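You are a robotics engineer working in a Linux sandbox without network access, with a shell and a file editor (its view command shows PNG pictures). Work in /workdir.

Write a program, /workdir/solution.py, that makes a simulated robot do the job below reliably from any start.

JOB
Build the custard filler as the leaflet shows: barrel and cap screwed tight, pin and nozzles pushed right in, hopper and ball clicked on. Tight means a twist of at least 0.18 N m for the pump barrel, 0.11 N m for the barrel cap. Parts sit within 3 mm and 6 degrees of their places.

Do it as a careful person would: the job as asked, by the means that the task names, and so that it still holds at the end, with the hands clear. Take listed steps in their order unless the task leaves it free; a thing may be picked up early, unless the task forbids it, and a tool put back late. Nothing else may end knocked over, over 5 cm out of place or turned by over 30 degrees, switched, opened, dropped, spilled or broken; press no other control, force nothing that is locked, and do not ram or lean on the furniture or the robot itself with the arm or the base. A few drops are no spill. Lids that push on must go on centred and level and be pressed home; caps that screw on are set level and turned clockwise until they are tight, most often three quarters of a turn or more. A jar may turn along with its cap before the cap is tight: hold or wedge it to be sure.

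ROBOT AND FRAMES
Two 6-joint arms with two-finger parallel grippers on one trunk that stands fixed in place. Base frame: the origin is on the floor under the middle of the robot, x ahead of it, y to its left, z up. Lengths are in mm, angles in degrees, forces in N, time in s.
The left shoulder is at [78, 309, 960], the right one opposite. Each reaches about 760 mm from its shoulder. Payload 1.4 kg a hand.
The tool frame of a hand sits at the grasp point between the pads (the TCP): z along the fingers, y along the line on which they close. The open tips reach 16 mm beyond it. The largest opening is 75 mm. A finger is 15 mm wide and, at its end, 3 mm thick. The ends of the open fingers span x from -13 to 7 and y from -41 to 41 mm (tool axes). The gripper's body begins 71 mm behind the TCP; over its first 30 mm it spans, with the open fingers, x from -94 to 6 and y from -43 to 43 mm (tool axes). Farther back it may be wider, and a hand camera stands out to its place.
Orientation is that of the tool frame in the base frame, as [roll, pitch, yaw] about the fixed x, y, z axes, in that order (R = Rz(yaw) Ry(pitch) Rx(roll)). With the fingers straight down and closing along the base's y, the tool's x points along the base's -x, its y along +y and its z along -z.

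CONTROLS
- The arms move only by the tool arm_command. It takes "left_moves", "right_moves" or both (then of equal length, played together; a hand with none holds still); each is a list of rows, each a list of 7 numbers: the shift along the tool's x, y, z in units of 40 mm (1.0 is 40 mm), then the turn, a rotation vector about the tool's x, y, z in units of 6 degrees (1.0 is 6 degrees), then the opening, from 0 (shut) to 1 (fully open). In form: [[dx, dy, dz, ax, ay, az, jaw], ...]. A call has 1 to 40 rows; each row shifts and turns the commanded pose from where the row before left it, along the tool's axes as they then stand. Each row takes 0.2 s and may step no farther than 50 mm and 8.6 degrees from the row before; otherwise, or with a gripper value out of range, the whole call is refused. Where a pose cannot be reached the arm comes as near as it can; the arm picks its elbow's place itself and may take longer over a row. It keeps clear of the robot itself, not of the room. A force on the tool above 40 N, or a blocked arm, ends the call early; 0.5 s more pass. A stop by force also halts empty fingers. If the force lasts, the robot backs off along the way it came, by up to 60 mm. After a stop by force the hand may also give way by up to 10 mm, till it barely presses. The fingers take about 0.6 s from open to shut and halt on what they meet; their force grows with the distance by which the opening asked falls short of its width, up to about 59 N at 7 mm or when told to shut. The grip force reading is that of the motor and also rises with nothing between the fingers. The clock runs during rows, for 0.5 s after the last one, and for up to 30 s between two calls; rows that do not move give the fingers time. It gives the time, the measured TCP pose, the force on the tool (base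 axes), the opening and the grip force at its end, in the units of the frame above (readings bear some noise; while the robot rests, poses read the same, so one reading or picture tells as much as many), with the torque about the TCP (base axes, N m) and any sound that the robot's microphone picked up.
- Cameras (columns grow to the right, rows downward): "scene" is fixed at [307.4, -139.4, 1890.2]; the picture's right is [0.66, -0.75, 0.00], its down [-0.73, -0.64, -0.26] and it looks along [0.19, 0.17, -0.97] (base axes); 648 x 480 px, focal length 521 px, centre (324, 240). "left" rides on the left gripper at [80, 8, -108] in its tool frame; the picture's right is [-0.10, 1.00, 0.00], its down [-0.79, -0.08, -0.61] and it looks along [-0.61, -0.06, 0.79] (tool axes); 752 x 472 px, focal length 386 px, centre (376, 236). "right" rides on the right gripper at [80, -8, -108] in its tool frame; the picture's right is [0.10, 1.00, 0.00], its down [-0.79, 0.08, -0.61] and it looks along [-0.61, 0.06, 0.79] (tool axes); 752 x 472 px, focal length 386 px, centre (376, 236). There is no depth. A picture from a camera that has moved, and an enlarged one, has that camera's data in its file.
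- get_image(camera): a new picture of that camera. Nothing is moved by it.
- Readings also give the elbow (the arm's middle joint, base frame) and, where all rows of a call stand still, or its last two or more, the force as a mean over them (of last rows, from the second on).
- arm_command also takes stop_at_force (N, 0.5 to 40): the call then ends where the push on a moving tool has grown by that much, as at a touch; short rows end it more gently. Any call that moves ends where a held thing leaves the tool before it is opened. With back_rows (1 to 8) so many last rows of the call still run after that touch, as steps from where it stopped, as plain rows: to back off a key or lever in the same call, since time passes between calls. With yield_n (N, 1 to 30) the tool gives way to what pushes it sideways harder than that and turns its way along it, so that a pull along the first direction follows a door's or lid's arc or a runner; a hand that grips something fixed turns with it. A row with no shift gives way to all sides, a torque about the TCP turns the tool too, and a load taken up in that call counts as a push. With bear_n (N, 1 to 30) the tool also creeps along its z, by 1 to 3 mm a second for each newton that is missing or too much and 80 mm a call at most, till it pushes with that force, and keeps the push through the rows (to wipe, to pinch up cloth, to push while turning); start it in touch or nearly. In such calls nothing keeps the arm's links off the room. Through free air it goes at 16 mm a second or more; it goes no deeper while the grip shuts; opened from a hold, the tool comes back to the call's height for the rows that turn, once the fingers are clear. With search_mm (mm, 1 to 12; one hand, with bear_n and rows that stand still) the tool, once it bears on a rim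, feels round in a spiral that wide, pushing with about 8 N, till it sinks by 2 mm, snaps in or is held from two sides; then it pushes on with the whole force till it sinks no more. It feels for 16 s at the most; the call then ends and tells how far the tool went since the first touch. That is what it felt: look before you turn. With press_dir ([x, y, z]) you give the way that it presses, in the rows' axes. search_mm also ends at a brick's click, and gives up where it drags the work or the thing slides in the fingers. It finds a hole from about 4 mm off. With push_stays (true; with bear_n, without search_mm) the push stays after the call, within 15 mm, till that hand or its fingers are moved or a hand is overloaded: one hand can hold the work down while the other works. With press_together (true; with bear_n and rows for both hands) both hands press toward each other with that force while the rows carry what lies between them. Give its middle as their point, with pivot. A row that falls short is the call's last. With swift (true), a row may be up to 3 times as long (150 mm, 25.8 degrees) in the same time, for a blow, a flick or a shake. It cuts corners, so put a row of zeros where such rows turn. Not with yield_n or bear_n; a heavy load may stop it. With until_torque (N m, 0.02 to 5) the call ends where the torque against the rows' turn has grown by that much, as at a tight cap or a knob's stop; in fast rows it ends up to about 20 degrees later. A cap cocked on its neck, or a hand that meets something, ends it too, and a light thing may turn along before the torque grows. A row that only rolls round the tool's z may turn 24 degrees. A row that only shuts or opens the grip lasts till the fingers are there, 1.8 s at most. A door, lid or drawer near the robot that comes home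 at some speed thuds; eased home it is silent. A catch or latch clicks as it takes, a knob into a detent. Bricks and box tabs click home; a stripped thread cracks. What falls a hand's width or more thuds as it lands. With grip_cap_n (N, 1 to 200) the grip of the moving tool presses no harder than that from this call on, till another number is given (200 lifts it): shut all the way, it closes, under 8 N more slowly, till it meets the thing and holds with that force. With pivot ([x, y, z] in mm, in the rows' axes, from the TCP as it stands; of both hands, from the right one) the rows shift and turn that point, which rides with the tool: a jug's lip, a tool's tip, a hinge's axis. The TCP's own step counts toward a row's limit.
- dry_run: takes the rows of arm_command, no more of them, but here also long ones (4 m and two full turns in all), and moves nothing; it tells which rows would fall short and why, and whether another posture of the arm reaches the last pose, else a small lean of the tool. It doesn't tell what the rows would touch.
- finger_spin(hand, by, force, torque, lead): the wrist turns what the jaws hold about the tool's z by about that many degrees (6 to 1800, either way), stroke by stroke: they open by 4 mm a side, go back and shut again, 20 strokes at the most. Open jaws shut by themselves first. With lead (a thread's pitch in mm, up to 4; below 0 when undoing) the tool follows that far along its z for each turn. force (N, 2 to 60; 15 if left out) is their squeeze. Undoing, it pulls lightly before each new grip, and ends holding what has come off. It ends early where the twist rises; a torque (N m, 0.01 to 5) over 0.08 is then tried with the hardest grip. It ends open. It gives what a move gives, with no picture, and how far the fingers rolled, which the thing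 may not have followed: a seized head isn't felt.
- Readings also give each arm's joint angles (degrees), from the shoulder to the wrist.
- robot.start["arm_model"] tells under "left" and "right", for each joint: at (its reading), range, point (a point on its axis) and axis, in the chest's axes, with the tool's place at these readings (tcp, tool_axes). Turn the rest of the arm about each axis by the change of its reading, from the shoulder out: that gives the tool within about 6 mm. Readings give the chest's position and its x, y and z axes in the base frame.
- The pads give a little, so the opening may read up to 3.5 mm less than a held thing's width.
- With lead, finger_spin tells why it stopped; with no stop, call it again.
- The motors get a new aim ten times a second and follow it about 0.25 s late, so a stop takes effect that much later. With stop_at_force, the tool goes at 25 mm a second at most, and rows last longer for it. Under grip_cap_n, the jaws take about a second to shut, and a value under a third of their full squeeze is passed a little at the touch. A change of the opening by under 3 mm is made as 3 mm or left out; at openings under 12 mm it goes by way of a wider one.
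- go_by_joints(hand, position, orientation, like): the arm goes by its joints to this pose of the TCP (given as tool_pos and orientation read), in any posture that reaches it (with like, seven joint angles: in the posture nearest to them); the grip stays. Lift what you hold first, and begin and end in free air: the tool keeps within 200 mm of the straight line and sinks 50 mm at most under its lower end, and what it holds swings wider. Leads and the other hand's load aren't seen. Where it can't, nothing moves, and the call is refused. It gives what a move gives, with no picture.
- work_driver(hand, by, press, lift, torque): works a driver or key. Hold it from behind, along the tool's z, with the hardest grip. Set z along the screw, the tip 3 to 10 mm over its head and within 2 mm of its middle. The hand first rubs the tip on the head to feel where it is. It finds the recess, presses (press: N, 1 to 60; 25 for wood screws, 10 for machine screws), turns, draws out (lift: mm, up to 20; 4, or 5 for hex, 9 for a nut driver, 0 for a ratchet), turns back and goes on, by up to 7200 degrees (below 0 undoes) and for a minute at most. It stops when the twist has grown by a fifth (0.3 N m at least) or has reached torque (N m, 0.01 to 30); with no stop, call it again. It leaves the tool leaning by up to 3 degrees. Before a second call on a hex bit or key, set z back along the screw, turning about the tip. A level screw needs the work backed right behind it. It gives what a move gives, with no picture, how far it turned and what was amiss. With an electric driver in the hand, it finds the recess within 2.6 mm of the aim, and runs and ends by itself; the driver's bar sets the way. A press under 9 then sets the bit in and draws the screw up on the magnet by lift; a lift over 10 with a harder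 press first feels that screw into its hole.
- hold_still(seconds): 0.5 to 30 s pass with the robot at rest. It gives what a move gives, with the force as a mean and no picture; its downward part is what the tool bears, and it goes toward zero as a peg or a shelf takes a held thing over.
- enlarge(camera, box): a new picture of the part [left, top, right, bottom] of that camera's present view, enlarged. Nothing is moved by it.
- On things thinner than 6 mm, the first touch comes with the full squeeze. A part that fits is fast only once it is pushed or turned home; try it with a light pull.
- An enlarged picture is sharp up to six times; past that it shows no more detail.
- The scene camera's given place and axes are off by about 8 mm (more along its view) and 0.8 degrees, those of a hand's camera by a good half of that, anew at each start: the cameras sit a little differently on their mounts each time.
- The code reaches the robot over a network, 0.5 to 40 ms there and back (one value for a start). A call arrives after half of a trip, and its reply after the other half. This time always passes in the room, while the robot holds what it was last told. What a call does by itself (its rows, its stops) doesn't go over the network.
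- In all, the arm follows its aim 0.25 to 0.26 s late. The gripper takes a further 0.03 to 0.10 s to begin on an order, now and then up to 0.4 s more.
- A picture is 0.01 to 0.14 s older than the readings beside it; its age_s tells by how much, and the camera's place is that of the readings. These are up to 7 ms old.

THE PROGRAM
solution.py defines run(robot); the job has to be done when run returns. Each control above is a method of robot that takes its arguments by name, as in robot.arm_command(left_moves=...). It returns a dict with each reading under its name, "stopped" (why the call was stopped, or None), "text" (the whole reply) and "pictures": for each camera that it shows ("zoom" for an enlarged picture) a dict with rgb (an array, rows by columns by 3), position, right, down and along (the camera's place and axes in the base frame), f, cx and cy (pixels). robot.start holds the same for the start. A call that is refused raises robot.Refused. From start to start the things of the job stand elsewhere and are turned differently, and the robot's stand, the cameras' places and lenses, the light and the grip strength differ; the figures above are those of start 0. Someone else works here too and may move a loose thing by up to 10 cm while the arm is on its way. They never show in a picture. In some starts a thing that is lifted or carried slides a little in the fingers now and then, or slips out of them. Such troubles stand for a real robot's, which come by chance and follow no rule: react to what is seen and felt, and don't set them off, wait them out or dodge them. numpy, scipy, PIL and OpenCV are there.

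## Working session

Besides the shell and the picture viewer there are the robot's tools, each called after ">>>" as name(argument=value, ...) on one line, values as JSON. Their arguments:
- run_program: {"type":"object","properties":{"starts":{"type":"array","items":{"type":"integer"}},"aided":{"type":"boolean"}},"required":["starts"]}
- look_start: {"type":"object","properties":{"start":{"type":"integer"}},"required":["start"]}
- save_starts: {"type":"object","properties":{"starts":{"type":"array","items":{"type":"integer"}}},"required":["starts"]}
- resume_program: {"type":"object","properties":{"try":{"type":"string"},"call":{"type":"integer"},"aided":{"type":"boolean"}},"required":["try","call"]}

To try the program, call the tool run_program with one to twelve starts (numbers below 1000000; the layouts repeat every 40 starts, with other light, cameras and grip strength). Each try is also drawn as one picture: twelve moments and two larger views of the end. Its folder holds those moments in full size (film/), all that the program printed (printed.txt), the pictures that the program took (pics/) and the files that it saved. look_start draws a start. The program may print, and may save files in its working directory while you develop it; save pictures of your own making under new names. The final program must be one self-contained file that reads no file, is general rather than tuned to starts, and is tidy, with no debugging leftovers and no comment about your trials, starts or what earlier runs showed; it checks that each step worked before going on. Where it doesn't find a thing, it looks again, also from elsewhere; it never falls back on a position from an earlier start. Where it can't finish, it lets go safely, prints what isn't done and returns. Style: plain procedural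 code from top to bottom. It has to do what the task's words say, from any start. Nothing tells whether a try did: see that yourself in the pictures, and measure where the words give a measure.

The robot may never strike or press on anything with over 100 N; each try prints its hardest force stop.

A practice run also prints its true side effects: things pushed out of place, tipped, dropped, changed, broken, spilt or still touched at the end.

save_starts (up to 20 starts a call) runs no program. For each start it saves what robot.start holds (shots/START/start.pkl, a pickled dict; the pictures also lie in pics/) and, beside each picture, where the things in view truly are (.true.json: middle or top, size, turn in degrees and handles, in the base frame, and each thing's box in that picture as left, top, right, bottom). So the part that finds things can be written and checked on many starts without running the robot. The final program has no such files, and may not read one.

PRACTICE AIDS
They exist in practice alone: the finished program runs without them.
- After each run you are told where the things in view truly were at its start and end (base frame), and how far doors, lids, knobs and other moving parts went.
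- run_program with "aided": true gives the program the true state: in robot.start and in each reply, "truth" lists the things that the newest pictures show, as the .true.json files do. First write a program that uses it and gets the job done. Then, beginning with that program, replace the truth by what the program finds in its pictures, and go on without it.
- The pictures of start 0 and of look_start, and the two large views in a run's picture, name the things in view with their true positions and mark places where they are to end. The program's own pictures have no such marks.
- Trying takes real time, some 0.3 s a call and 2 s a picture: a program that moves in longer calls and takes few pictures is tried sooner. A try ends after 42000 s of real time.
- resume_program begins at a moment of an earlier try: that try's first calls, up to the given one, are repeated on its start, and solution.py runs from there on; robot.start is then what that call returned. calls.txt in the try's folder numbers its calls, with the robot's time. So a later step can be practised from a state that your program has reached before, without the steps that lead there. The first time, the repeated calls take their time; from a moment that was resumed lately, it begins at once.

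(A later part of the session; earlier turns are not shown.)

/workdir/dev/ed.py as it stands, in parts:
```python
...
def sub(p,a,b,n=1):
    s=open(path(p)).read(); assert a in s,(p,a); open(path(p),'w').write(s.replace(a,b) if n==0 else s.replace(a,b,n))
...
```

```bash
cd /workdir/dev; sed -n 1291,1740p final.py
```

```text
    """For each pose of the tool: how much of the body lies in the field of the hand's camera."""
    local = inverse(tools @ arms[hand]['mount']) @ world['body'] @ np.c_[BODY_INSIDE, np.ones(len(BODY_INSIDE))].T
    return (np.abs(local[..., :2, :]) < local[..., 2:3, :] * [[0.97], [0.61]]).all(-2).mean(-1)


def reach(name, at, seated=False, grasps=None):
    """For each hand and grasp: the ease of holding a part at a pose, and that pose with the part turned for it."""
    part = kind(name)
    steps = np.outer([part['drop'], part['entry'] + 10], -at[:3, :3] @ part['way']) if seated else np.outer([0, 45], Z)
    poses, shape = at @ part['turns'], things([name])
    tools = shift(steps) @ (poses @ (part['grasps'] if grasps is None else grasps)[:, None])[:, :, None]
    most = np.inf
    if seated and part['fit'] == 'push':  # one hand pushes, and leaves the other room to hold the body
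        helper, room = helper_aside()
        shape, most = shape + helper, [[[1.5 * room if hand == pushing_hand() else -1]] for hand in SIDE]
    elif seated and name in ('hopper', 'lid'):  # from so high up, the camera easily looks past the body
        most = [0.25 + 4.5 * sight_of_body(hand, tools[:, :, 1]) for hand in SIDE]
    eases = np.array([ease(hand, tools, min(75, part['width'] + (8 if seated else 18)), shape) for hand in SIDE])
    eases = np.minimum(eases, most)
    if seated:
        eases[:, part['steep'] > 0] = -1
    level = 1 - np.abs(tools[:, :, 0, 2, 1]) * (0.4 if seated else 0.8)
    eases = np.where(eases > 0, eases * level, -1)
    return eases.max(-1), poses[eases.argmax(-1)]


def best_grasp(name, source, target):
    """Of two reaches: the least ease, the hand, the tool's pose in the part's frame, and the part's two poses."""
    part, least = kind(name), np.minimum(source[0], target[0])
    worth = np.where(least > 0, least + 0.2 * (source[0] + target[0]) - part['slant'] - part['steep'] / 15, -9)
    k = np.unravel_index(worth.argmax(), worth.shape)
    return least[k], list(SIDE)[k[0]], part['grasps'][k[1]], source[1][k], target[1][k]


def free_places(name, lies=(), yaws=(-20, 0, 20)):
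    """Poses on the board where a part could be set down, upright or lying in one of the given ways."""
    part = kind(name)
    taken, cradles = (placed(shape, inverse(world['board'])) for shape in (things([name]), world['cradles']))

    def room(poses):
        skins = np.array([carried(at, part['skin']) for at in poses])
        return np.min([distance(taken, skins) - 15, distance(cradles, skins) - 28,
                       -distance([BOARD], skins * [1, 1, 0] - 50 * Z)], (0, 2))

    spots = np.mgrid[-440:460:20, -160:130:20, 0:1].reshape(3, -1).T
    spots = spots[peaks(spots, room(shift(spots) @ part['foot']), 60, 20)]
    poses = np.array([shift(spot) @ turn(Z, yaw) @ lie for spot in spots for lie in (part['foot'], *lies)
                      for yaw in ((0,) if part['axis'] is Z and lie[2, 2] > 0.9 else yaws)]).reshape(-1, 4, 4)
    return world['board'] @ poses[room(poses) > -5] if len(poses) else poses


def plan_rescue(name, target):
    """For a part that lies awkwardly: the first of up to three moves after which a grasp takes it to its seat."""
    part = kind(name)
    source = reach(name, world['loose'][name], grasps=part['rescues'])
    fallen = [lie for lie in part['lies'] if lie[2, 2] < 0.9]
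    for places in (free_places(name), free_places(name, fallen, range(0, 360, 30))):
        upright = places[:, 2, 2] > 0.9
        leans = np.where(upright[:, None, None, None], part['leans'], np.eye(4))
        takes = np.array([reach(name, place, grasps=part['rescues'])[0] for place in places])
        leaves = [reach(name, place, grasps=lean @ part['rescues']) for place, lean in zip(places, leans)]
        eases = np.array([leave[0] for leave in leaves]) * (1 - 0.5 * length(leans[:, None, :, :2, 2]))
        onward = np.array([best_grasp(name, reach(name, place), target)[0] if good else -1
                           for place, good in zip(places, upright)])
        for _ in range(3):
            worth = np.minimum(np.minimum(source[0], eases), onward[:, None, None]) + 0.02 * (source[0] + eases)
            place, *k = np.unravel_index(worth.argmax(), worth.shape)
            if worth.max() > 0.12:
                return (list(SIDE)[k[0]], part['rescues'][k[1]], source[1][k[0], k[1]], inverse(leans[place, k[1]]),
                        leaves[place][1][k[0], k[1]])
            onward = np.minimum(np.minimum(takes[:, None], eases).max((2, 3)), onward).max(1)
    return None


def plan(name, goal):
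    """Chooses how to take a part to its seat or, where no one grasp does that well, to a free place on the way.

    Gives the hand, the grasp, the part's pose for it, a change of the part's frame that makes it fit where it is to go,
    and the free place or None. Gives None if the part is out of reach.
    """
    source, target = reach(name, world['loose'][name]), reach(name, goal, True)
    least, *choice, end = best_grasp(name, source, target)
    best = 3 * least, *choice, inverse(end) @ goal, None
    for place in free_places(name) if least < 0.25 and source[0].max() > 0 else ():
        between = reach(name, place)
        first, *choice, end = best_grasp(name, source, between)
        second = best_grasp(name, between, target)[0]
        worth = min(first, second) + 0.2 * second - length(place[:3, 3] - world['loose'][name][:3, 3]) / 2000
        if min(first, second) > 0 and worth > best[0]:
            best = worth, *choice, np.eye(4), end
    return best[1:] if best[0] > 0 else plan_rescue(name, target) if 'rescues' in kind(name) else None


def front_ease(body):
    """With the body at a pose: the ease of fitting the hardest of the parts that go in from the front."""
    kept, names, eases = dict(world), list(SEATS), []
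    for name in (name for name in names if kind(name)['way'] is Y):
        world.update(body=body, loose={}, fitted={before: shift(SEATS[before]) for before in names[:names.index(name)]})
        eases.append(reach(name, body @ shift(SEATS[name]), True)[0].max())
    world.update(kept)
    return min(eases)


def plan_strokes(name):
    """Chooses the hand that can turn a fitted part farthest, and gives the tool's poses in the part's frame."""
    post = placed([box(-24, 21, -25, 25, 61, 215)], world['body'])  # with a margin: the body turns if it is brushed
    part, shape, best = kind(name), things([name]) + post, (0, None, [])
    holds = turn(Z, np.arange(354, -1, -6)) @ part['grasps'][:, None]
    for hand in SIDE:
        tools = (world['body'] @ shift(SEATS[name]) @ holds)[:, :, None]
        steady = joints_for(hand, shift(11 * Z) @ tools)[..., 0, 2] > 46  # a stretched arm swings after each stroke
        for row, eases in zip(holds, steady * ease(hand, tools, part['width'] + 10, shape)):
            first = eases.argmin()
            for good, run in itertools.groupby(np.roll(np.arange(len(row)), -first), lambda k: eases[k] > 0.3):
                run = list(run)
                best = max(best, (good * eases[run].clip(0, 0.7).sum(), hand, row[run]), key=lambda result: result[0])
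    if len(best[2]) < 4:
        raise Trouble('there is no room to turn the %s' % name)
    return best[1:]


# ---------------------------------------------------------------- taking parts up

def locate(name, pictures, lenience):
    """Measures a loose part in close pictures. Tells whether it still stands about where it was thought to."""
    part, others, guess, best = kind(name), things([name]) + STAND, world['loose'][name], (None, 0)
    for wide, slope in ((5, 2 if part['axis'] is Y else 0.4), (8, 7)):
        spin = 0 if part['axis'] is Z and guess[2, 2] >= 0.9 else wide / 2
        spread = [wide, wide, wide * len(pictures) / 2, slope, slope, spin]
        result = fit(pictures, part['shape'], guess, shift(carried(guess, part['middle'])), spread, others)
        best = result if result[1] > best[1] + 0.03 else best
        if best[1] > 0.45:
            break
    if best[1] < (0.45 if part['opaque'] and part['axis'] is not Y else 0.37) - lenience:
        find_again(name, carried(guess, part['middle']))
        return False
    at, best = best[0], (best[0], 0)
    for roll in (0, 180, 90, 270) if name == 'handle' else ():
        for end in (at @ turn(X, roll), at @ turn(X, roll) @ shift([117.3, 0, 0]) @ turn(Z, 180)):
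            best = max(best, (end, peg_shows(pictures, end)), key=lambda result: result[1])
        if best[1] > 0.4:
            break
    world['loose'][name] = best[0]
    change = untwist(inverse(guess) @ best[0])
    return length(change[:3]) < 15 and length(change[3:]) < 20


def grasp(hand, name, at, tool, squeeze):
    """Shuts the fingers on a part, which should be at a pose for which the tool was to be at another."""
    arm = arms[hand]
    shut_jaw(hand, squeeze)
    arm.update(held=name, grip=inverse(tool_of(hand)) @ at, pinched=carried(inverse(tool_of(hand)) @ tool, FINGERTIP),
               lean=np.eye(4))
    move_in_grip(hand, shift(-arm['pinched'][1] * Y))
    return holding(hand)


def move_in_grip(hand, motion):
    """Takes note of a motion of the held part, given in the tool's frame."""
    arms[hand].update(grip=motion @ arms[hand]['grip'], pinched=carried(motion, arms[hand]['pinched']))


def holding(hand):
    """Whether the fingers stand as far apart as the part in them is wide."""
    width = kind(arms[hand]['held'])['width']
    return max(width - 4.5, 0.25 * width) < arms[hand]['gap'] < width + 3


def pick(name):
    """Takes a part up. Gives the hand, and a free place where it is to be set down or None if it can go to its seat."""
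    part = kind(name)
    if name not in world['loose']:
        raise Trouble('the %s is not to be found' % name)
    for tries in range(7):
        choice = plan(name, world['body'] @ shift(SEATS[name]))
        if choice is None:  # it may have been seen wrongly
            find_again(name, carried(world['loose'][name], part['middle']))
            choice = plan(name, world['body'] @ shift(SEATS[name]))
        if choice is None:
            raise Trouble('the %s is out of reach' % name)
        hand, hold, world['loose'][name], change, place = choice
        open_jaw(hand, part['width'] + 18)
        travel(hand, shift(52 * Z) @ world['loose'][name] @ hold)
        pictures, lenience = [snap(hand)], min(0.03 * tries, 0.09)
        if not locate(name, pictures, lenience):
            continue
        settle(hand, shift(22 * Z) @ world['loose'][name] @ hold)
        # It takes both pictures to tell how far off a see-through part is.
        if not locate(name, [snap(hand)] + ([] if part['opaque'] else pictures), lenience):
            continue
        descend(hand, world['loose'][name] @ hold)
        if grasp(hand, name, world['loose'][name], world['loose'][name] @ hold, part['squeeze']):
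            low = tool_of(hand)
            glide(hand, shift(25 * Z) @ low)
            if see_held(hand, [snap(hand, held_points(hand))], things([name])):
                miss = carried(inverse(arms[hand]['grip']), FINGERTIP) - carried(hold, FINGERTIP)
                as_planned = length(miss) < 6 and (miss[2] > -1.8 or not name.startswith('ring'))
                if as_planned or tries > 1 or place is not None:
                    arms[hand]['grip'] = arms[hand]['grip'] @ change
                    del world['loose'][name]
                    return hand, place
            if holding(hand):
                descend(hand, low)
        open_jaw(hand, part['width'] + 18)
        glide(hand, shift(35 * Z) @ tool_of(hand))
    raise Trouble('the %s cannot be taken up' % name)


def held_pose(hand):
    return tool_of(hand) @ arms[hand]['grip']


def held_points(hand):
    skin = carried(tool_of(hand), load_of(hand))
    return np.vstack([skin + 12, skin - 12])


def see_held(hand, pictures, blockers):
    """Measures how the part sits in the fingers. Tells whether it is there."""
    arm, shape = arms[hand], kind(arms[hand]['held'])['shape']
    pinch = tool_of(hand) @ shift([-2, 0, 10])
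    move_in_grip(hand, shift(-arm['pinched'][1] * Y))  # what is pinched stays midway between the fingers
    best = fit(pictures, shape, held_pose(hand), pinch, [0] * 6, blockers)
    for margin, spread in ((0.015, [1, 0.5, 1, 0.7, 2, 0.7]), (0.04, [4, 0.6, 4, 2, 7, 2]),
                           (0.06, [7, 1, 7, 4, 16, 4])):
        result = fit(pictures, shape, held_pose(hand), pinch, spread, blockers)
        best = result if result[1] > best[1] + margin else best
        if best[1] > 0.52:
            break
    if best[1] > 0.38:
        move_in_grip(hand, inverse(tool_of(hand)) @ best[0] @ inverse(arm['grip']))
    return best[1] > (0.38 if kind(arm['held'])['opaque'] else 0.3) and holding(hand)


def let_go(hand, way=-Z):
    """Opens the fingers and draws them back against a direction."""
    open_jaw(hand, max(kind(arms[hand]['held'])['width'] + 10, 30 * arms[hand]['held'].startswith('ring')))
    glide(hand, shift(-30 * way) @ tool_of(hand), 50)


def set_down(hand, place):
    """Sets the held part down on the board."""
    arm, tool = arms[hand], place @ inverse(arms[hand]['grip'])
    travel(hand, shift(30 * Z) @ tool)
    glide(hand, shift(-4 * Z) @ tool, 35)
    world['loose'][arm['held']] = held_pose(hand)
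    let_go(hand)


def put_aside(hand):
    """Sets the held part down on a free place that the hand reaches well, as upright as the grip allows."""
    arm, part = arms[hand], kind(arms[hand]['held'])
    places = (free_places(arm['held'], yaws=(0,))[:, None] @ turn(Z, np.arange(0, 360, 20))).reshape(-1, 4, 4)
    for lean in turn(arm['grip'][1, :3], np.array([0, 15, -15, 30, -30, 60, -60, 90, -90])):
        grip = arm['grip'] @ inverse(grounded(part, lean)) @ part['foot']
        tools = shift(np.outer([0, 30], Z)) @ (places @ inverse(grip))[:, None]
        eases = ease(hand, tools, part['width'] + 10, things())
        if eases.max(initial=0) > 0:
            worths = np.where(eases > 0, eases - length(places[:, :3, 3] - held_pose(hand)[:3, 3]) / 600, -9)
            arm['grip'] = grip
            return set_down(hand, places[worths.argmax()])
    raise Trouble('there is no room to set the %s down' % arm['held'])


# ---------------------------------------------------------------- putting parts in

def assembly(without=None):
    """The shape of the parts that are fitted."""
    return [solid for name, seat in world['fitted'].items() if name != without
            for solid in placed(kind(name)['shape'], world['body'] @ seat)]


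def seat_of(name):
    """A part's seat in the body's frame, shifted with the part that it goes into or onto."""
    part, mouth = kind(name), SEATS[name] - kind(name)['entry'] * kind(name)['way']
    moved = world['fitted'][part['mate']] @ inverse(shift(SEATS[part['mate']])) if part['mate'] else np.eye(4)
    return moved @ shift(SEATS[name]) if name == 'ball' else shift(SEATS[name] + carried(moved, mouth) - mouth)


def way_of(name):
    return (world['body'] @ seat_of(name))[:3, :3] @ kind(name)['way']


def look(hand, name, wide=1.5):
    """Measures the body, the mate and the held part from close by a part's seat. Gives an enlarged picture."""
    part, arm = kind(name), arms[hand]
    mouth = world['body'] @ shift(SEATS[name] - part['entry'] * part['way'])
    held = placed(part['shape'], held_pose(hand)) if arm['held'] else []
    points = corners(mouth[:3, 3], 35)
    pictures = [snap(hand), snap(hand, np.vstack([points, held_points(hand)]) if held else points)]
    best = None, 0
    for spread in (wide, 6, 12):
        at, _ = fit(pictures[:1], BODY, world['body'], mouth, [spread] * 3 + [spread / 6] * 3, held + assembly())
        result = fit(pictures, BODY, at, mouth, [1, 1, 1, 0.25, 0.25, 0.25], held + assembly())
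        best = result if result[1] > best[1] + 0.03 else best
        if best[1] > 0.48:
            break
    if best[1] < 0.4:
        world['body_lost'] = True
        raise Trouble('the body is not to be seen from the seat of the %s' % name)
    world['body'] = best[0]
    body, mate = placed(BODY, world['body']), part['mate']
    if mate and held:
        at = world['body'] @ world['fitted'][mate]
        slack = (at, [0.7, 0.7, 0.7, 1, 5, 0.5]) if mate == 'handle' else (mouth, [1.2, 1.2, 0.5, 0.8, 0.8, 0.4])
        at, quality = fit(pictures, kind(mate)['shape'], at, *slack, held + body + assembly(mate))
        if quality > 0.4:
            world['fitted'][mate] = inverse(world['body']) @ at
    if held and not see_held(hand, pictures[1:], body + assembly(name)):
        raise Trouble('the %s has left the fingers' % name)
    return pictures[1]


def come_near(hand, name, tool):
    """Goes to a pose near a part's seat, given in the body's frame, after a look from farther off."""
    for back in (45, 20, 0):
        off = shift(back * (backward(world['body'] @ tool) + 0.5 * Z)) @ world['body'] @ tool
        joints = joints_for(hand, off)
        free = clearance(hand, [joints], arms[hand]['gap'], things(), load_of(hand))[0]
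        if room_in_joints(joints) > 3 and joints[2] > 36 and free > 8:
            break
    travel(hand, off)
    look(hand, name, 5)
    travel(hand, world['body'] @ tool)


def misfit(hand, name):
    """The shift and turn of the held part from its seat."""
    return untwist(inverse(world['body'] @ seat_of(name)) @ held_pose(hand))


def short_of(hand, name):
    """How far the held part, or the corner that it leads with, still has to go along its way."""
    return (arms[hand]['lean'][:3, 3] - misfit(hand, name)[:3]) @ kind(name)['way']


def inside(name, at, lead=0):
    """Whether a part at a pose is past the mouth of its seat. A corner that it leads with may be farther in."""
    part, error = kind(name), untwist(inverse(world['body'] @ seat_of(name)) @ at)[:3]
    return (lead - error @ part['way'] < max(part['entry'] - part['bite'], part['drop'] + 1.5)
            and length(np.cross(error, part['way'])) < part['play'])


def entered(hand, name):
    return inside(name, held_pose(hand), arms[hand]['lean'][:3, 3] @ kind(name)['way'])


def tool_before(hand, name, back, aside=0):
    """The tool's pose when the held part is that far from its seat. Once well in, it heads for the plain seat."""
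    arm, part = arms[hand], kind(name)
    seat = seat_of(name) if back > max(part['entry'] - 20, 4) else shift(SEATS[name])
    return world['body'] @ seat @ shift(aside - back * part['way']) @ arm['lean'] @ inverse(arm['grip'])


def sideways(hand, name):
    """The direction across a part's way in which the camera judges distances worst, and the one square to it."""
    across = np.cross(held_pose(hand)[:3, 3] - eye_of(hand)[:3, 3], way_of(name))
    return np.cross(way_of(name), across) / length(across), across / length(across)


def rock(hand, name, force):
    """Pushes the held part lightly along its way and moves it round, so that it slips in."""
    angles, sizes = np.arange(20) * np.pi / 3, np.r_[np.linspace(0.7, 1.7, 15), 1.3, 0.9, 0.5, 0, 0]
    round_and_round = np.c_[np.sin(angles), 0.7 * np.sin(angles - np.minimum(angles, np.pi / 2))] * sizes[:, None]
    push(hand, tool_before(hand, name, short_of(hand, name)), held_pose(hand)[:3, 3],
         force * way_of(name) + round_and_round @ sideways(hand, name))


def leaning(hand, name):
    """How the held part leans at the mouth of its seat, the way that it is then drawn, and where it is set straight.

    A ring leads with the side away from the fingers, and ends with the inner finger on top of the boss. The tray leads
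    with a corner by the fingers. A nozzle leans about its tip. The handle keeps off the stop behind its fork.
    """
    arm, part = arms[hand], kind(name)
    pinch = carried(inverse(arm['grip']), arm['pinched']) * [1, 1, 0]
    if name.startswith('ring'):
        draw = pinch / length(pinch)
        return shift(-1.5 * draw) @ turn(np.cross(draw, Z), part['lean']), draw, (part['entry'] - 8.5, -3 * draw)
    if name == 'tray':
        draw = np.sqrt(0.5) * np.array([np.sign(pinch[0]), -1, 0])
        return shift(6.7 * Z - 3.5 * draw) @ turn(np.cross(Z, draw), part['lean']), 1.2 * draw, (-2, 5.5 * draw)
    if name.startswith('nozzle'):
        return shift(3 * Z) @ turn(X, -part['lean']), 0.6 * Z, (part['entry'] - 10, 2.5 * Z)
    off = 3 * X * (name == 'handle')
    return shift(off) @ turn(X, part['lean']), -Y, (part['entry'] - 10, off - 4 * Y)


def enter(hand, name):
    """Steers the held part by sight into the mouth of its seat. Where it sticks, it tries again a little aside.

    A part with little play leans, so that one edge dips in first, and is drawn against that side of the mouth.
    """
    arm, part, upright = arms[hand], kind(name), kind(name)['way'][2] != 0
    for aside in part['step'] * np.array([0, 0, 1, -1, 0, 2, -2, 0]):
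        joints = joints_for(hand, tool_before(hand, name, part['entry']))
        if min(room_in_joints(joints), clearance(hand, [joints], arm['gap'], things(), touch=True)[0] + 4) < 0:
            break
        arm['lean'], draw, straight = leaning(hand, name)
        offset = shift(aside * sideways(hand, name)[0])
        for _ in range(4):
            settle(hand, offset @ tool_before(hand, name, part['entry'] + 10), way_of(name))
            look(hand, name)
            left = short_of(hand, name)
            error = untwist(inverse(offset @ tool_before(hand, name, left) @ arm['grip']) @ held_pose(hand))
            if length(error[:3]) < (3 if upright else 2) and length(error[3:]) < 2 and left > part['entry'] + 6:
                break
        if upright:
            trim(hand, arm['grip'][:3, 3], (offset @ tool_before(hand, name, part['entry']) @ arm['grip'])[:3, 3])
            depth = part['entry'] - max(7, part['bite'] + 3)
            lower = (depth - short_of(hand, name)) / levers(hand, held_pose(hand)[:3, 3])[0][1, 2]
            lead = (arm['lag'][0] + arm['lag'][1]) / 2 + lower * np.array([[0.3], [0.6], [0.8], [1], [1]])
            play(hand, resting(hand) + lead * np.eye(6)[1])
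        else:
            glide(hand, offset @ tool_before(hand, name, part['entry'] - 8), 14)
        if part['lean']:
            glide(hand, tool_before(hand, name, part['entry'] - 6, 8 * draw), 14)
            arm['lean'] = np.eye(4)
            glide(hand, tool_before(hand, name, *straight), 20)
        if not entered(hand, name):
            rock(hand, name, 2.5)
        look(hand, name)
        if entered(hand, name):
            if part['mate'] == 'piston':  # the rod leans with the part that is now round it
                world['fitted']['piston'] = shift(SEATS['piston'])
            return
        glide(hand, shift((short_of(hand, name) - part['entry'] - 16) * way_of(name)) @ tool_of(hand), 40)
    raise Trouble('the %s does not go into its seat' % name)


def feed(hand, name):
    """Moves the held part on along its way, a little at a time, until it is at its depth or sticks."""
    part = kind(name)
    for _ in range(8):
        if short_of(hand, name) < part['drop'] + 1.5:
            return
        back = max(short_of(hand, name) - 14, part['drop'] - 1)
        glide(hand, tool_before(hand, name, back), 35)
        if short_of(hand, name) > back + 4:
            rock(hand, name, 3.5)
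            if short_of(hand, name) > back + 4:
                return


def hold_body(hand, name):
    """Bears down on the body with one hand, while the other stays with the part that it is about to push."""
    other = arms[OTHER[hand]]
    other['stays'] = arm_shape(OTHER[hand], other['joints'] + other['offsets'], other['gap'])
    # Only a hold on the plate's front keeps the pin's high push from tipping the body.
    tools, eases = touches(PLATE_SPOTS[:4] + [(60, -115, 12)] if name == 'pin' else PLATE_SPOTS)
```

```bash
cd /workdir/dev; sed -n 1741,2202p final.py
```

```text
    if eases.max() <= 0:
        raise Trouble('there is no room for the %s hand on the body' % hand)
    worths = eases - np.abs(tools[:, 0, 3] - SEATS[name][0]) / 400 - length(tools[:, :2, 2]) / 5
    tool = world['body'] @ tools[worths.argmax()]
    open_jaw(hand, 0)
    travel(hand, shift(30 * Z) @ tool)
    glide(hand, shift(-6 * Z) @ tool, 35)
    moves = levers(hand, tool[:3, 3])[0]
    give = length(np.degrees(moves[:, 2]) / 1000 / STIFFNESS @ moves)  # mm for each newton
    forces = np.outer(np.linspace(2, min(30, STRAIN / give), 10), -Z)
    push(hand, tool_of(hand), carried(tool_of(hand), FINGER_CORNER), forces)


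def release_body(hand):
    relax(hand)
    glide(hand, shift(30 * Z) @ tool_of(hand))
    travel(hand, HOME)
    arms[OTHER[hand]]['stays'] = []


def lead_of(hand):
    """How far the fingertips are ahead of the shoulder of the pin or nozzle that they hold."""
    return carried(inverse(arms[hand]['grip']), FINGERTIP)[1]


def press(hand, name):
    """Pushes the held part on until it snaps in, stops at its seat, or is held too far ahead to go farther.

    The force only rises while the part hardly moves. Gives how far from its seat the part was last seen.
    """
    arm, part, snaps, seat = arms[hand], kind(name), world['snaps'], carried(world['body'], SEATS[name])
    force, left, harder, plain = 12 if name == 'ball' else 4, short_of(hand, name), False, part['fit'] == 'push'
    for _ in range(16):
        if plain:
            rock(hand, name, force)
        else:
            push(hand, tool_before(hand, name, short_of(hand, name)), held_pose(hand)[:3, 3],
                 np.outer(force - np.array([3, 2, 1, 0, 0, 0]), way_of(name)))
        if world['snaps'] > snaps:
            world['clicked'].add(name)
            break
        look(hand, name)
        left, last = short_of(hand, name), left
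        if left < -8 or length(carried(world['body'], SEATS[name]) - seat) > 20 or not arm['aim_known']:
            raise Trouble('the body gives way as the %s is pushed' % name)
        stopped = last - left < 1 and (left < 1 or left < 5.5 and harder and force > 15)
        if plain and (stopped or left < 0.45 * part['entry'] and lead_of(hand) > -6.5):
            break
        harder = not plain or last - left < 4 and left > 1
        force = raised(hand, force, 4 * harder)
    else:
        raise Trouble('the %s does not go home' % name)
    relax(hand)
    return left


def centre(hand, name, tolerance):
    """Moves the held part by sight until it is within a tolerance, along each of the body's axes, of its seat."""
    lead = np.zeros(3)
    for _ in range(6):
        look(hand, name)
        error = SEATS[name] - carried(inverse(world['body']), held_pose(hand)[:3, 3])
        if np.all(np.abs(error) < tolerance):
            return
        lead = 0.7 * lead + error * (np.abs(error) > tolerance) * 0.8
        glide(hand, shift(world['body'][:3, :3] @ (error + lead)) @ tool_of(hand), 25)


def see_seated(hand, name):
    """Measures where a part that has been let go sits: at its seat, on the way in or cocked. Gives that pose in the
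    body's frame, or None."""
    part, close, best = kind(name), look(hand, name, 2), (None, 0)
    blockers, along = placed(BODY, world['body']) + assembly(name), np.abs(part['way'])
    guesses = [(part['drop'] * bool(part['tight']) / 2, np.eye(4), [*(1.5 + 1.5 * along), 2, 2, 1])]
    for axis in (0 * X, X, -X, Y, -Y):
        guesses.append((part['entry'] / 2, turn(axis, 17), [*(3 + part['entry'] / 3 * along), 7, 7, 3]))
    for k, (back, cocked, spread) in enumerate(guesses):
        guess = world['body'] @ seat_of(name) @ shift(-back * part['way']) @ cocked
        result = fit([close], part['shape'], guess, guess @ shift(part['middle']), spread, blockers)
        best = result if result[1] > best[1] + 0.06 else best
        if best[1] > (0.6 if k > 1 else 0.5):
            break
    return inverse(world['body']) @ best[0] if best[1] > 0.38 else None


def reach_down(hand, name, tools, merits, gap):
    """Comes down with open fingers to the best of some poses at a part's seat. Gives that pose."""
    ups = Z - tools[:, 2, 1:2] * tools[:, :3, 1]  # square to the line on which the fingers close
    ways = shift((ups / length(ups)[:, None])[:, None] * [[0], [30], [42]]) @ tools[:, None]
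    eases = ease(hand, world['body'] @ ways[:, ::2], gap, things([name]))
    if eases.max() <= 0:
        raise Trouble('there is no room for the hand at the %s' % name)
    tool, near, far = ways[np.argmax(np.where(eases > 0, eases + 5 * eases.clip(0, 0.4) + merits, -99))]
    open_jaw(hand, gap)
    come_near(hand, name, far)
    settle(hand, world['body'] @ near)
    look(hand, name)
    descend(hand, world['body'] @ tool)
    return world['body'] @ tool


def push_ring(hand, name, high):
    """Pushes a ring that hangs cocked on its boss down, with a finger on each side and both toward its high side."""
    ways = np.array([pointing(heading, tilt) for heading in range(0, 360, 10) for tilt in (6, 18, 30, 42)])
    across = np.cross(ways[:, :3, 1], Z)
    spots = SEATS[name] + Z + 7 * np.clip(2 * across @ high, -1, 1)[:, None] * across
    merits = 2 * np.abs(ways[:, :3, 1] @ high) - ways[:, 2, 2]
    tool = reach_down(hand, name, shift(spots) @ ways @ shift(-FINGER_CORNER), merits, 39)
    glide(hand, shift(14 * world['body'][:3, :3] @ high - 8 * Z) @ tool_of(hand), 25)
    glide(hand, shift(35 * Z) @ tool)


def retake_ring(hand, name, high):
    """Takes a ring that is hooked on the top of its boss up again, by its high side."""
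    part = kind(name)
    level = shift(SEATS[name] + (part['drop'] + 1) * Z - 2 * high)
    tools = (level @ part['turns'][:, None] @ part['grasps']).reshape(-1, 4, 4)
    merits = ((tools @ [*FINGERTIP, 1])[:, :3] - level[:3, 3]) @ high / 4 - tools[:, 2, 2]
    tool = reach_down(hand, name, tools, merits, 24)
    if grasp(hand, name, world['body'] @ level, tool, part['squeeze']):
        del world['fitted'][name]
    else:
        open_jaw(hand, 24)
    glide(hand, shift(20 * Z) @ tool)


def take_in_hole(hand, name):
    """Takes a pin or nozzle that sticks in its hole far back, so that the fingers will not meet the body."""
    part = kind(name)
    at = shift(SEATS[name] + (carried(inverse(world['body']), world['loose'][name][:3, 3]) - SEATS[name]) * Y)
    holds = np.array([grasp_at((0, -10.5, -9), 90, tilt, False) for tilt in range(10, part['steepest'] + 1, 4)])
    tools = (at @ part['turns'][:, None] @ holds).reshape(-1, 4, 4)
    roomy = ease(hand, world['body'] @ tools[:, None], part['width'], helper_aside()[0]) > 0
    tool = reach_down(hand, name, tools, 2 * roomy + tools[:, 1, 2] - np.abs(tools[:, 2, 1]), part['width'] + 18)
    del world['loose'][name]
    if not grasp(hand, name, world['body'] @ at, tool, part['squeeze']):
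        open_jaw(hand, part['width'] + 18)
        glide(hand, shift(30 * Z) @ tool)
        world['fitted'][name] = at
        check_seat(hand, name)
        raise Trouble('the %s cannot be taken in its hole' % name)


def sits_well(name, at):
    """Whether a pose in the body's frame is as near to a part's seat as it need be for the work to go on."""
    part = kind(name)
    error = untwist(inverse(shift(SEATS[name])) @ at)
    lateral, back = length(np.cross(error[:3], part['way'])), -error[:3] @ part['way']
    slant = length(error[3:] if part['axis'] is None else np.cross(error[3:], part['axis']))
    most = LEEWAYS.get(name, (4, 3.6, 7) if part['fit'] == 'push' else (4, 3.5, 5))
    return np.all(np.array([lateral, abs(back) - 7 * bool(part['tight']), slant]) < most)


def inspect(hand, name, here):
    """How a part that has been let go sits, seen from here or from elsewhere: its pose in the body's frame, or None."""
    seen, seat = None, carried(world['body'], SEATS[name] + kind(name)['middle'])
    for view in (None, (190, 30), (190, 20, 30), (190, 40, -30))[not here:]:
        tool = view and viewpoint(hand, seat, *view)
        if tool is not None:
            open_jaw(hand, 75)
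            travel(hand, tool)
        elif view:
            continue
        at = see_seated(hand, name)
        if at is not None and (sits_well(name, at) or seen is not None and length(at[:3, 3] - seen[:3, 3]) < 2):
            return at
        seen = seen if at is None else at
    return seen


def check_seat(hand, name, here=True):
    """Makes sure that a part that has been let go sits in its seat. One that does not is counted as loose again."""
    at = inspect(hand, name, here)
    for pushes in range(8 * name.startswith('ring')):
        if at is None or sits_well(name, at) or length(at[:2, 3] - SEATS[name][:2]) > 10:
            break
        high = -at[:3, 2] * [1, 1, 0] / (length(at[:2, 2]) + 1e-6)
        if pushes >= 3 and at[2, 3] + 18 * length(at[:2, 2]) > SEATS[name][2] + 17.5:
            retake_ring(hand, name, high)
        else:
            push_ring(hand, name, high)
        if arms[hand]['held'] or pushes == 7:
            raise Trouble('the %s hangs on its boss' % name)
        at = inspect(hand, name, True)
    if at is not None and sits_well(name, at):
        world['fitted'][name] = at
        return
    del world['fitted'][name]
    if at is None:
        find_again(name, carried(world['body'], SEATS[name]))
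    else:
        world['loose'][name] = world['body'] @ at
    raise Trouble('the %s does not sit right' % name)


def bring(name):
    """Takes a part up, unless a hand has it already, and steers it into the mouth of its seat. Gives that hand."""
    hand = next((hand for hand in SIDE if arms[hand]['held'] == name), None)
    if hand is None and kind(name)['fit'] == 'push' and name in world['loose'] and inside(name, world['loose'][name]):
        hand = pushing_hand()
        take_in_hole(hand, name)
    for _ in range(6 * (hand is None)):
        hand, place = pick(name)
        if place is None:
            break
        set_down(hand, place)
    if not arms[hand]['held']:
        raise Trouble('no grasp takes the %s to its seat' % name)
    if not entered(hand, name):
        come_near(hand, name, inverse(world['body']) @ tool_before(hand, name, kind(name)['entry'] + 20))
        enter(hand, name)
    return hand


def push_home(hand, name):
    """Pushes the held pin or nozzle right in, while the other hand holds the body.

    Fingers that may have met the body before that take it anew, farther back.
    """
    for tries in range(3):
        if tries:
            world['loose'][name] = held_pose(hand)
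            let_go(hand, way_of(name))
            take_in_hole(hand, name)
        left = short_of(hand, name)
        if left > 0.45 * kind(name)['entry'] or lead_of(hand) < -6.5:
            hold_body(OTHER[hand], name)
            left = press(hand, name)
            release_body(OTHER[hand])
            if left < 1.2 or lead_of(hand) < -10:
                return


def put_in(name):
    """Puts a part into its seat and lets go of it."""
    hand, part = bring(name), kind(name)
    if part['fit'] == 'push':
        push_home(hand, name)
    else:
        feed(hand, name)
    if part['fit'] == 'loose' and short_of(hand, name) > part['drop'] + 6:
        raise Trouble('the %s sticks on its way in' % name)
    if part['fit'] == 'snap' and name not in world['clicked']:
        press(hand, name)
    world['fitted'][name] = shift(SEATS[name])
    if name in TOLERANCES:
        centre(hand, name, TOLERANCES[name])
    let_go(hand, way_of(name))
    if name != 'ball':
        check_seat(hand, name)


# ---------------------------------------------------------------- screwing

def stroke(hand, name, holds, squeeze, readings):
    """Grips a fitted part at the first hold, turns it through the others and lets go.

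    Gives the highest twist read, or -1 if the fingers missed the part.
    """
    arm, torque = arms[hand], 0
    at = world['body'] @ shift([*SEATS[name][:2], world['fitted'][name][2, 3]])
    glide(hand, at @ holds[0], 40)
    if not grasp(hand, name, at, at @ holds[0], squeeze):
        open_jaw(hand, kind(name)['width'] + 16)
        return -1
    for stretch in np.array_split(holds[1:], readings):
        reply = follow(hand, joints_for(hand, shift(-3 * Z) @ at @ stretch))
        torque = max(torque, arm['torque'][2] + np.cross(tool_of(hand)[:3, 3] - at[:3, 3], arm['force'])[2] / 1000)
        if reply['stopped']:
            break
    open_jaw(hand, kind(name)['width'] + 16)
    set_aim(hand, resting(hand))  # the aim drifts in long turns
    follow(hand, joints_for(hand, at @ holds[::-1]))
    return torque


def screw(name):
    """Turns a part down its thread in long strokes with a grip that slips at the end, then tight in short firm ones."""
    part, (hand, holds) = kind(name), plan_strokes(name)
    middle = holds[len(holds) // 2 - 2:][:5]
    open_jaw(hand, part['width'] + 16)
    come_near(hand, name, world['fitted'][name] @ shift(20 * Z) @ holds[len(holds) // 2])
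    follow(hand, joints_for(hand, world['body'] @ world['fitted'][name] @ shift(5 * Z) @ holds[len(holds) // 2::-1]))
    turned, firm, torque, height, last, more = 0, 0, 0, part['drop'], np.inf, 0
    for _ in range(30):
        at = see_seated(hand, name)
        seen = at is not None and length(at[:2, 3] - SEATS[name][:2]) < 7
        if seen:
            world['fitted'][name], height = at, at[2, 3] - SEATS[name][2]
        if firm >= 2 or torque < 0 and not seen:
            break
        stalled = height < 0.4 or height > last - 0.01 * len(holds)
        if torque > part['tight'] + 0.04 or stalled and (turned > 600 or height < 1.5):
            torque, last = stroke(hand, name, middle, 8 + 85 * part['tight'] + more, len(middle) - 1), np.inf
            firm = firm + 1 if torque > part['tight'] + 0.12 else 0
            more = min(more + 2.5 * (firm == 0 and torque > part['tight'] - 0.02), 40 * part['tight'])
        else:
            torque, last = stroke(hand, name, holds, 75 * part['tight'], 1), height
            turned, firm = turned + 6 * (len(holds) - 1), 0
    glide(hand, shift(30 * Z) @ tool_of(hand))
    if firm < 2 or height > 2.5:
        if height > part['drop'] - 1:  # it has not caught its thread
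            world['loose'][name] = world['body'] @ world['fitted'].pop(name)
        raise Trouble('the %s does not screw tight' % name)


# ---------------------------------------------------------------- the job

def make_room():
    """Walks the body a little way off by its inlet, where the robot's own stand is too close to its front.

    The hand takes some of its weight off the board and swings it to and fro. It pivots on the two corners at its other
    end in turn, and so comes 2.7 mm back for each degree that it is left turned.
    """
    if front_ease(world['body']) > 0.4:
        return
    inlet, middle, edges = (INLET, 0, 66), shift(-45 * Y), outline(BODY[:2], 500 * Z, 10)[0]
    moves = [twist([-np.sqrt(40 ** 2 - (2.7 * yaw) ** 2), 2.7 * yaw, 0, 0, 0, -yaw]) for yaw in (2, 4, 6, 8, 10)]
    goal = max((world['board'] @ middle @ move @ inverse(middle) for move in moves), key=front_ease)
    hand, ends = nearer_hand(carried(goal, inlet)), [(125, -129, 0), (125, 39, 0)]
    tools = np.array([grasp_at(inlet, heading, tilt, True) for heading in range(0, 360, 10) for tilt in (6, 18, 30)])
    reach_down(hand, 'ring 1', tools, 3 * ease(hand, goal @ tools[:, None], 52, things(['body'])) - tools[:, 2, 2], 52)
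    shut_jaw(hand, 60)
    height, force, corner = tool_of(hand)[2, 3], 7, 0
    try:
        for _ in range(70):
            before, here = tool_of(hand), carried(world['body'], inlet)
            way = (world['body'] @ turn(Z, (110, 195)[corner]))[:3, 0]
            forces = np.outer(force - np.array([2, 1, 0, 0, 0]), way) + 17 * Z
            push(hand, shift((height - before[2, 3]) * Z) @ before, here, forces)
            world['body'] = shift((tool_of(hand) - before)[:3, 3] * [1, 1, 0]) @ world['body']
            look(hand, 'ring 1', 4)
            at = shift(-0.35 * force * way) @ world['body']  # the cameras take the arm's flex for a move of the body
            behind = carried(inverse(goal) @ at, ends)[:, 0] - 125
            if (behind.max() < 2 or length(carried(at - world['board'], -45 * Y)[:2]) > 42
                    or distance(things(['body']), carried(at, edges)).min() < 15):
                break
            force = raised(hand, force, np.clip((4 - (carried(world['body'], inlet) - here) @ way) / 2.5, -1, 1.4))
            if behind[corner] < max(behind[1 - corner] - 7, 2):
                force, corner = 7, 1 - corner
            if not arms[hand]['aim_known']:
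                set_aim(hand, resting(hand))
    finally:
        relax(hand)
        open_jaw(hand, 52)
    glide(hand, shift(40 * Z) @ tool_of(hand))
    look(hand, 'ring 1', 4)
    if front_ease(world['body']) < 0.15:
        raise Trouble('the body still stands too close')


def ease_off():
    """Takes all strain off, and frees the hands that hold no part. Tells whether a hand has lost its part."""
    lost = False
    for hand in sorted(SIDE, key=lambda hand: not arms[hand]['held']):
        arm, name = arms[hand], arms[hand]['held']
        if arm['home']:
            continue
        relax(hand)
        set_aim(hand, resting(hand))
        if name in world['fitted']:
            let_go(hand, way_of(name))
        elif name and not holding(hand):
            lost, world['loose'][name] = True, held_pose(hand)
            let_go(hand)
        elif not name or not entered(hand, name):
            glide(hand, shift(30 * Z) @ tool_of(hand))
    for hand in SIDE:
        if arms[OTHER[hand]]['stays']:
            travel(hand, HOME)
            arms[OTHER[hand]]['stays'] = []
    return lost


def find_body_again():
    """Seeks the body with the scene camera, in case it has been moved."""
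    for hand in SIDE:
        travel(hand, HOME)
    at, quality = find_body()
    moved = at @ inverse(world['body_in_scene']) @ world['board']
    if quality > 0.42:
        world['body'] = pose(moved[:3, :3], [*moved[:2, 3], world['board'][2, 3]])
    world['body_lost'] = False


def recover(name, tries):
    """Gets ready for another try at a part. After two tries with one grasp, the part is set down to be taken anew."""
    lost = ease_off()
    hand = next((hand for hand in SIDE if arms[hand]['held']), None)
    stuck = hand and kind(name)['fit'] == 'push' and entered(hand, name)
    if stuck and tries % 2 == 0:
        world['loose'][name] = held_pose(hand)
        let_go(hand, way_of(name))
    elif hand and not stuck:
        pressed = name == 'lid' and name not in world['clicked'] and entered(hand, name)
        if entered(hand, name):
            glide(hand, shift((kind(name)['entry'] + 15 - short_of(hand, name)) * Z) @ tool_of(hand), 40)
        if pressed or tries % 2 == 0:
            put_aside(hand)
        if pressed:  # a hopper that has gone down without its click has to be lifted before it can click
            world['loose']['hopper'] = world['body'] @ world['fitted'].pop('hopper')
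            world['done'].remove('hopper')
    if world['body_lost'] and not stuck:
        find_body_again()
    if lost:
        if length(world['loose'][name][:2, 3] - carried(world['body'], SEATS[name])[:2]) < 25:
            world['fitted'][name] = inverse(world['body']) @ world['loose'].pop(name)
        else:
            find_again(name, carried(world['loose'][name], kind(name)['middle']))


def build():
    """Fits the parts in the leaflet's order, with a few more tries for each where something goes wrong."""
    tries, name, troubled = dict.fromkeys(SEATS, 0), None, False
    while len(world['done']) < len(SEATS):
        try:
            if troubled:
                recover(name, tries[name])
            name, troubled = next(name for name in SEATS if name not in world['done']), False
            if not world['fitted'] and name in world['loose'] and tries[name] < 2:
                make_room()
            if name not in world['fitted']:
                put_in(name)
            else:
                check_seat(nearer_hand(carried(world['body'], SEATS[name])), name, False)
            if kind(name)['tight']:
                screw(name)
            world['done'].append(name)
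        except (Trouble, ValueError, controls.Refused) as trouble:
            tries[name], troubled = tries[name] + 1, True
            if tries[name] == 6:
                raise Trouble(trouble)


def stand_back():
    """Sets down what the hands hold and takes them home."""
    ease_off()
    for hand, arm in arms.items():
        if arm['held'] and entered(hand, arm['held']):
            let_go(hand, way_of(arm['held']))
        elif arm['held']:
            put_aside(hand)
    for hand, arm in arms.items():
        if not arm['home']:
            travel(hand, HOME)


def run(robot):
    global controls
    controls = robot
    world.clear()
    world['done'] = []
    try:
        try:
            get_ready()
            build()
        finally:
            stand_back()
    except (Trouble, robot.Refused) as trouble:
        print('Stopped: %s.' % trouble)
    missing = [name for name in SEATS if name not in world['done']]
    print('Not done: %s.' % ', '.join(missing) if missing else 'The custard filler is built.')
```

```bash
cd /workdir/dev; cp -r src src_v21; python3 - <<'E'
from ed import sub
sub('h_job.py', "    except (Trouble, robot.Refused) as trouble:\n        print('Stopped", "    except (Trouble, ValueError, robot.Refused) as trouble:\n        print('Stopped")
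E
python3 build.py; tail -18 final.py; cp final.py ../solution.py; cd ..; python3 -c "import solution; print('ok')"; grep -n "#dev\|open(\|pickle\|print(" solution.py
```

```text
            travel(hand, HOME)


def run(robot):
    global controls
    controls = robot
    world.clear()
    world['done'] = []
    try:
        try:
            get_ready()
            build()
        finally:
            stand_back()
    except (Trouble, ValueError, robot.Refused) as trouble:
        print('Stopped: %s.' % trouble)
    missing = [name for name in SEATS if name not in world['done']]
    print('Not done: %s.' % ', '.join(missing) if missing else 'The custard filler is built.')
ok
2200:        print('Stopped: %s.' % trouble)
2202:    print('Not done: %s.' % ', '.join(missing) if missing else 'The custard filler is built.')
```

>>> run_program(starts=[28,29,30,31])

```text
start 28: the program ran to its end; ended at 1677 s after 1370 calls; force stops 0; side effects: none; picture: runs/092_start28/film.png
truly, at the start (base frame, mm): filler body middle [517.0, -54.0, 855.0], turned -89.0 degrees; valve cone middle [429.0, 193.0, 764.0], turned -89.0 degrees; seal ring middle [427.0, 353.0, 763.0], turned -89.0 degrees; valve cone middle [430.0, 133.0, 764.0], turned -89.0 degrees; seal ring middle [428.0, 268.0, 763.0], turned -89.0 degrees; return spring middle [569.0, -246.0, 767.0], turned -89.0 degrees; piston middle [519.0, 164.0, 788.0], turned -89.0 degrees; dose collar middle [569.0, -316.0, 759.0], turned -89.0 degrees; pump handle middle [655.0, -425.0, 776.0], turned -89.0 degrees; pivot pin middle [473.0, -402.0, 772.0], turned -89.0 degrees; drip catcher middle [654.0, -275.0, 761.0], turned -89.0 degrees; filling nozzle middle [469.0, -257.0, 772.0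], turned -89.0 degrees; filling nozzle middle [469.0, -327.0, 772.0], turned -89.0 degrees; hopper top middle [629.0, 185.0, 767.0], turned -89.0 degrees; pump barrel middle [518.0, 344.0, 789.0], turned -89.0 degrees; barrel cap middle [518.0, 254.0, 761.0], turned -89.0 degrees
truly, at the end (base frame, mm): filler body middle [520.0, -53.0, 855.0], turned -89.0 degrees; valve cone middle [567.0, -120.0, 834.0], turned -120.0 degrees; seal ring middle [566.0, -121.0, 818.0], turned -169.0 degrees; seal ring middle [565.0, 30.0, 818.0], turned -153.0 degrees; return spring middle [567.0, -120.0, 849.0], turned -82.0 degrees; piston middle [566.0, -121.0, 900.0], turned -110.0 degrees; dose collar middle [565.0, -121.0, 912.0], turned -57.0 degrees; pump handle middle [567.0, -109.0, 953.0], turned -88.0 degrees; pivot pin middle [562.0, -51.0, 945.0], turned -88.0 degrees; drip catcher middle [475.0, -112.0, 773.0], turned -89.0 degrees; filling nozzle middle [491.0, -86.0, 796.0], turned -89.0 degrees; filling nozzle middle [492.0, -136.0, 796.0], turned -89.0 degrees; hopper top middle [565.0, 29.0, 938.0], turned -113.0 degrees; pump barrel middle [566.0, -120.0, 859.0], turned -130.0 degrees; barrel cap middle [566.0, -120.0, 896.0], turned -100.0 degrees; ball grip middle [568.0, -168.0, 968.0], turned -71.0 degrees
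The custard filler is built.

start 29: the program ran to its end; ended at 1727 s after 1381 calls; force stops 0; side effects: none; picture: runs/092_start29/film.png
truly, at the start (base frame, mm): filler body middle [472.0, -8.0, 855.0], turned -90.0 degrees; valve cone middle [388.0, 239.0, 764.0], turned -90.0 degrees; seal ring middle [388.0, 399.0, 763.0], turned -90.0 degrees; valve cone middle [387.0, 179.0, 764.0], turned -90.0 degrees; seal ring middle [388.0, 314.0, 763.0], turned -90.0 degrees; return spring middle [521.0, -201.0, 767.0], turned -90.0 degrees; piston middle [477.0, 209.0, 788.0], turned -90.0 degrees; dose collar middle [521.0, -271.0, 759.0], turned -90.0 degrees; pump handle middle [606.0, -382.0, 776.0], turned -90.0 degrees; pivot pin middle [424.0, -356.0, 772.0], turned -90.0 degrees; drip catcher middle [606.0, -231.0, 761.0], turned -90.0 degrees; filling nozzle middle [421.0, -211.0, 772.0], turned -90.0 degrees; filling nozzle middle [421.0, -281.0, 772.0], turned -90.0 degrees; hopper top middle [587.0, 229.0, 767.0], turned -90.0 degrees; pump barrel middle [478.0, 389.0, 789.0], turned -90.0 degrees; barrel cap middle [478.0, 299.0, 761.0], turned -90.0 degrees
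truly, at the end (base frame, mm): filler body middle [476.0, -8.0, 855.0], turned -90.0 degrees; valve cone middle [520.0, -76.0, 834.0], turned -24.0 degrees; seal ring middle [522.0, -76.0, 818.0], turned -62.0 degrees; return spring middle [523.0, -75.0, 849.0], turned -69.0 degrees; piston middle [522.0, -76.0, 900.0], turned -122.0 degrees; dose collar middle [522.0, -76.0, 912.0], turned -70.0 degrees; pump handle middle [522.0, -64.0, 953.0], turned -89.0 degrees; pivot pin middle [518.0, -6.0, 945.0], turned -89.0 degrees; drip catcher middle [431.0, -66.0, 773.0], turned -90.0 degrees; filling nozzle middle [447.0, -91.0, 796.0], turned -90.0 degrees; filling nozzle middle [447.0, -41.0, 796.0], turned -90.0 degrees; hopper top middle [522.0, 75.0, 938.0], turned -107.0 degrees; pump barrel middle [521.0, -76.0, 859.0], turned -82.0 degrees; barrel cap middle [521.0, -76.0, 896.0], turned -128.0 degrees; ball grip middle [523.0, -124.0, 968.0], turned -60.0 degrees; custard hopper middle [521.0, 74.0, 876.0], turned -133.0 degrees
The custard filler is built.

start 30: the program ran to its end; ended at 1994 s after 1415 calls; force stops 0; side effects: none; picture: runs/092_start30/film.png
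truly, at the start (base frame, mm): filler body middle [338.0, 389.0, 855.0], turned -44.0 degrees; valve cone middle [102.0, 501.0, 764.0], turned -44.0 degrees; seal ring middle [-13.0, 613.0, 763.0], turned -44.0 degrees; valve cone middle [145.0, 459.0, 764.0], turned -44.0 degrees; seal ring middle [48.0, 553.0, 763.0], turned -44.0 degrees; return spring middle [511.0, 290.0, 767.0], turned -44.0 degrees; piston middle [186.0, 544.0, 788.0], turned -44.0 degrees; dose collar middle [561.0, 241.0, 759.0], turned -44.0 degrees; pump handle middle [699.0, 224.0, 776.0], turned -44.0 degrees; pivot pin middle [554.0, 112.0, 772.0], turned -44.0 degrees; drip catcher middle [592.0, 330.0, 761.0], turned -44.0 degrees; filling nozzle middle [448.0, 211.0, 772.0], turned -44.0 degrees; filling nozzle middle [498.0, 162.0, 772.0], turned -44.0 degrees; hopper top middle [249.0, 637.0, 767.0], turned -44.0 degrees; pump barrel middle [57.0, 670.0, 789.0], turned -44.0 degrees; barrel cap middle [122.0, 607.0, 761.0], turned -44.0 degrees
truly, at the end (base frame, mm): filler body middle [318.0, 426.0, 855.0], turned -48.0 degrees; valve cone middle [397.0, 404.0, 834.0], turned 0.0 degrees; seal ring middle [396.0, 405.0, 818.0], turned -35.0 degrees; return spring middle [510.0, 291.0, 767.0], turned -44.0 degrees; piston middle [185.0, 545.0, 788.0], turned -44.0 degrees; dose collar middle [560.0, 242.0, 759.0], turned -44.0 degrees; pump handle middle [698.0, 225.0, 776.0], turned -44.0 degrees; pivot pin middle [553.0, 113.0, 772.0], turned -44.0 degrees; drip catcher middle [591.0, 330.0, 761.0], turned -44.0 degrees; filling nozzle middle [448.0, 213.0, 772.0], turned -44.0 degrees; filling nozzle middle [497.0, 163.0, 772.0], turned -44.0 degrees; pump barrel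 middle [206.0, 359.0, 774.0], turned -68.0 degrees; ball grip middle [614.0, 189.0, 767.0], turned -44.0 degrees; custard hopper middle [141.0, 742.0, 806.0], turned -44.0 degrees; filler board middle [357.0, 405.0, 756.0], turned -44.0 degrees
Stopped: the barrel cannot be taken up.
Not done: barrel, spring, piston, cap, collar, handle, pin, ball, tray, nozzle 1, nozzle 2, hopper, lid.

start 31: the program ran to its end; ended at 1838 s after 1510 calls; force stops 0; side effects: none; picture: runs/092_start31/film.png
truly, at the start (base frame, mm): filler body middle [497.0, 39.0, 855.0], turned -89.0 degrees; valve cone middle [407.0, 285.0, 764.0], turned -89.0 degrees; seal ring middle [404.0, 445.0, 763.0], turned -89.0 degrees; valve cone middle [408.0, 225.0, 764.0], turned -89.0 degrees; seal ring middle [405.0, 360.0, 763.0], turned -89.0 degrees; return spring middle [551.0, -152.0, 767.0], turned -89.0 degrees; piston middle [497.0, 257.0, 788.0], turned -89.0 degrees; dose collar middle [552.0, -222.0, 759.0], turned -89.0 degrees; pump handle middle [639.0, -331.0, 776.0], turned -89.0 degrees; pivot pin middle [457.0, -309.0, 772.0], turned -89.0 degrees; drip catcher middle [636.0, -180.0, 761.0], turned -89.0 degrees; filling nozzle middle [451.0, -164.0, 772.0], turned -89.0 degrees; filling nozzle middle [452.0, -234.0, 772.0], turned -89.0 degrees; hopper top middle [607.0, 279.0, 767.0], turned -89.0 degrees; pump barrel middle [494.0, 437.0, 789.0], turned -89.0 degrees; barrel cap middle [496.0, 347.0, 761.0], turned -89.0 degrees
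truly, at the end (base frame, mm): filler body middle [500.0, 39.0, 855.0], turned -89.0 degrees; valve cone middle [546.0, -27.0, 834.0], turned -29.0 degrees; seal ring middle [546.0, -28.0, 818.0], turned -175.0 degrees; seal ring middle [543.0, 123.0, 818.0], turned -113.0 degrees; return spring middle [548.0, -27.0, 849.0], turned -75.0 degrees; piston middle [547.0, -27.0, 900.0], turned -110.0 degrees; dose collar middle [546.0, -27.0, 912.0], turned -128.0 degrees; pump handle middle [547.0, -16.0, 953.0], turned -89.0 degrees; pivot pin middle [542.0, 43.0, 945.0], turned -88.0 degrees; drip catcher middle [455.0, -19.0, 773.0], turned -88.0 degrees; filling nozzle middle [473.0, -44.0, 796.0], turned -89.0 degrees; filling nozzle middle [472.0, 6.0, 796.0], turned -89.0 degrees; hopper top middle [543.0, 124.0, 938.0], turned -106.0 degrees; pump barrel middle [547.0, -27.0, 859.0], turned -80.0 degrees; barrel cap middle [547.0, -27.0, 896.0], turned -103.0 degrees; ball grip middle [548.0, -76.0, 968.0], turned -66.0 degrees
The custard filler is built.
```

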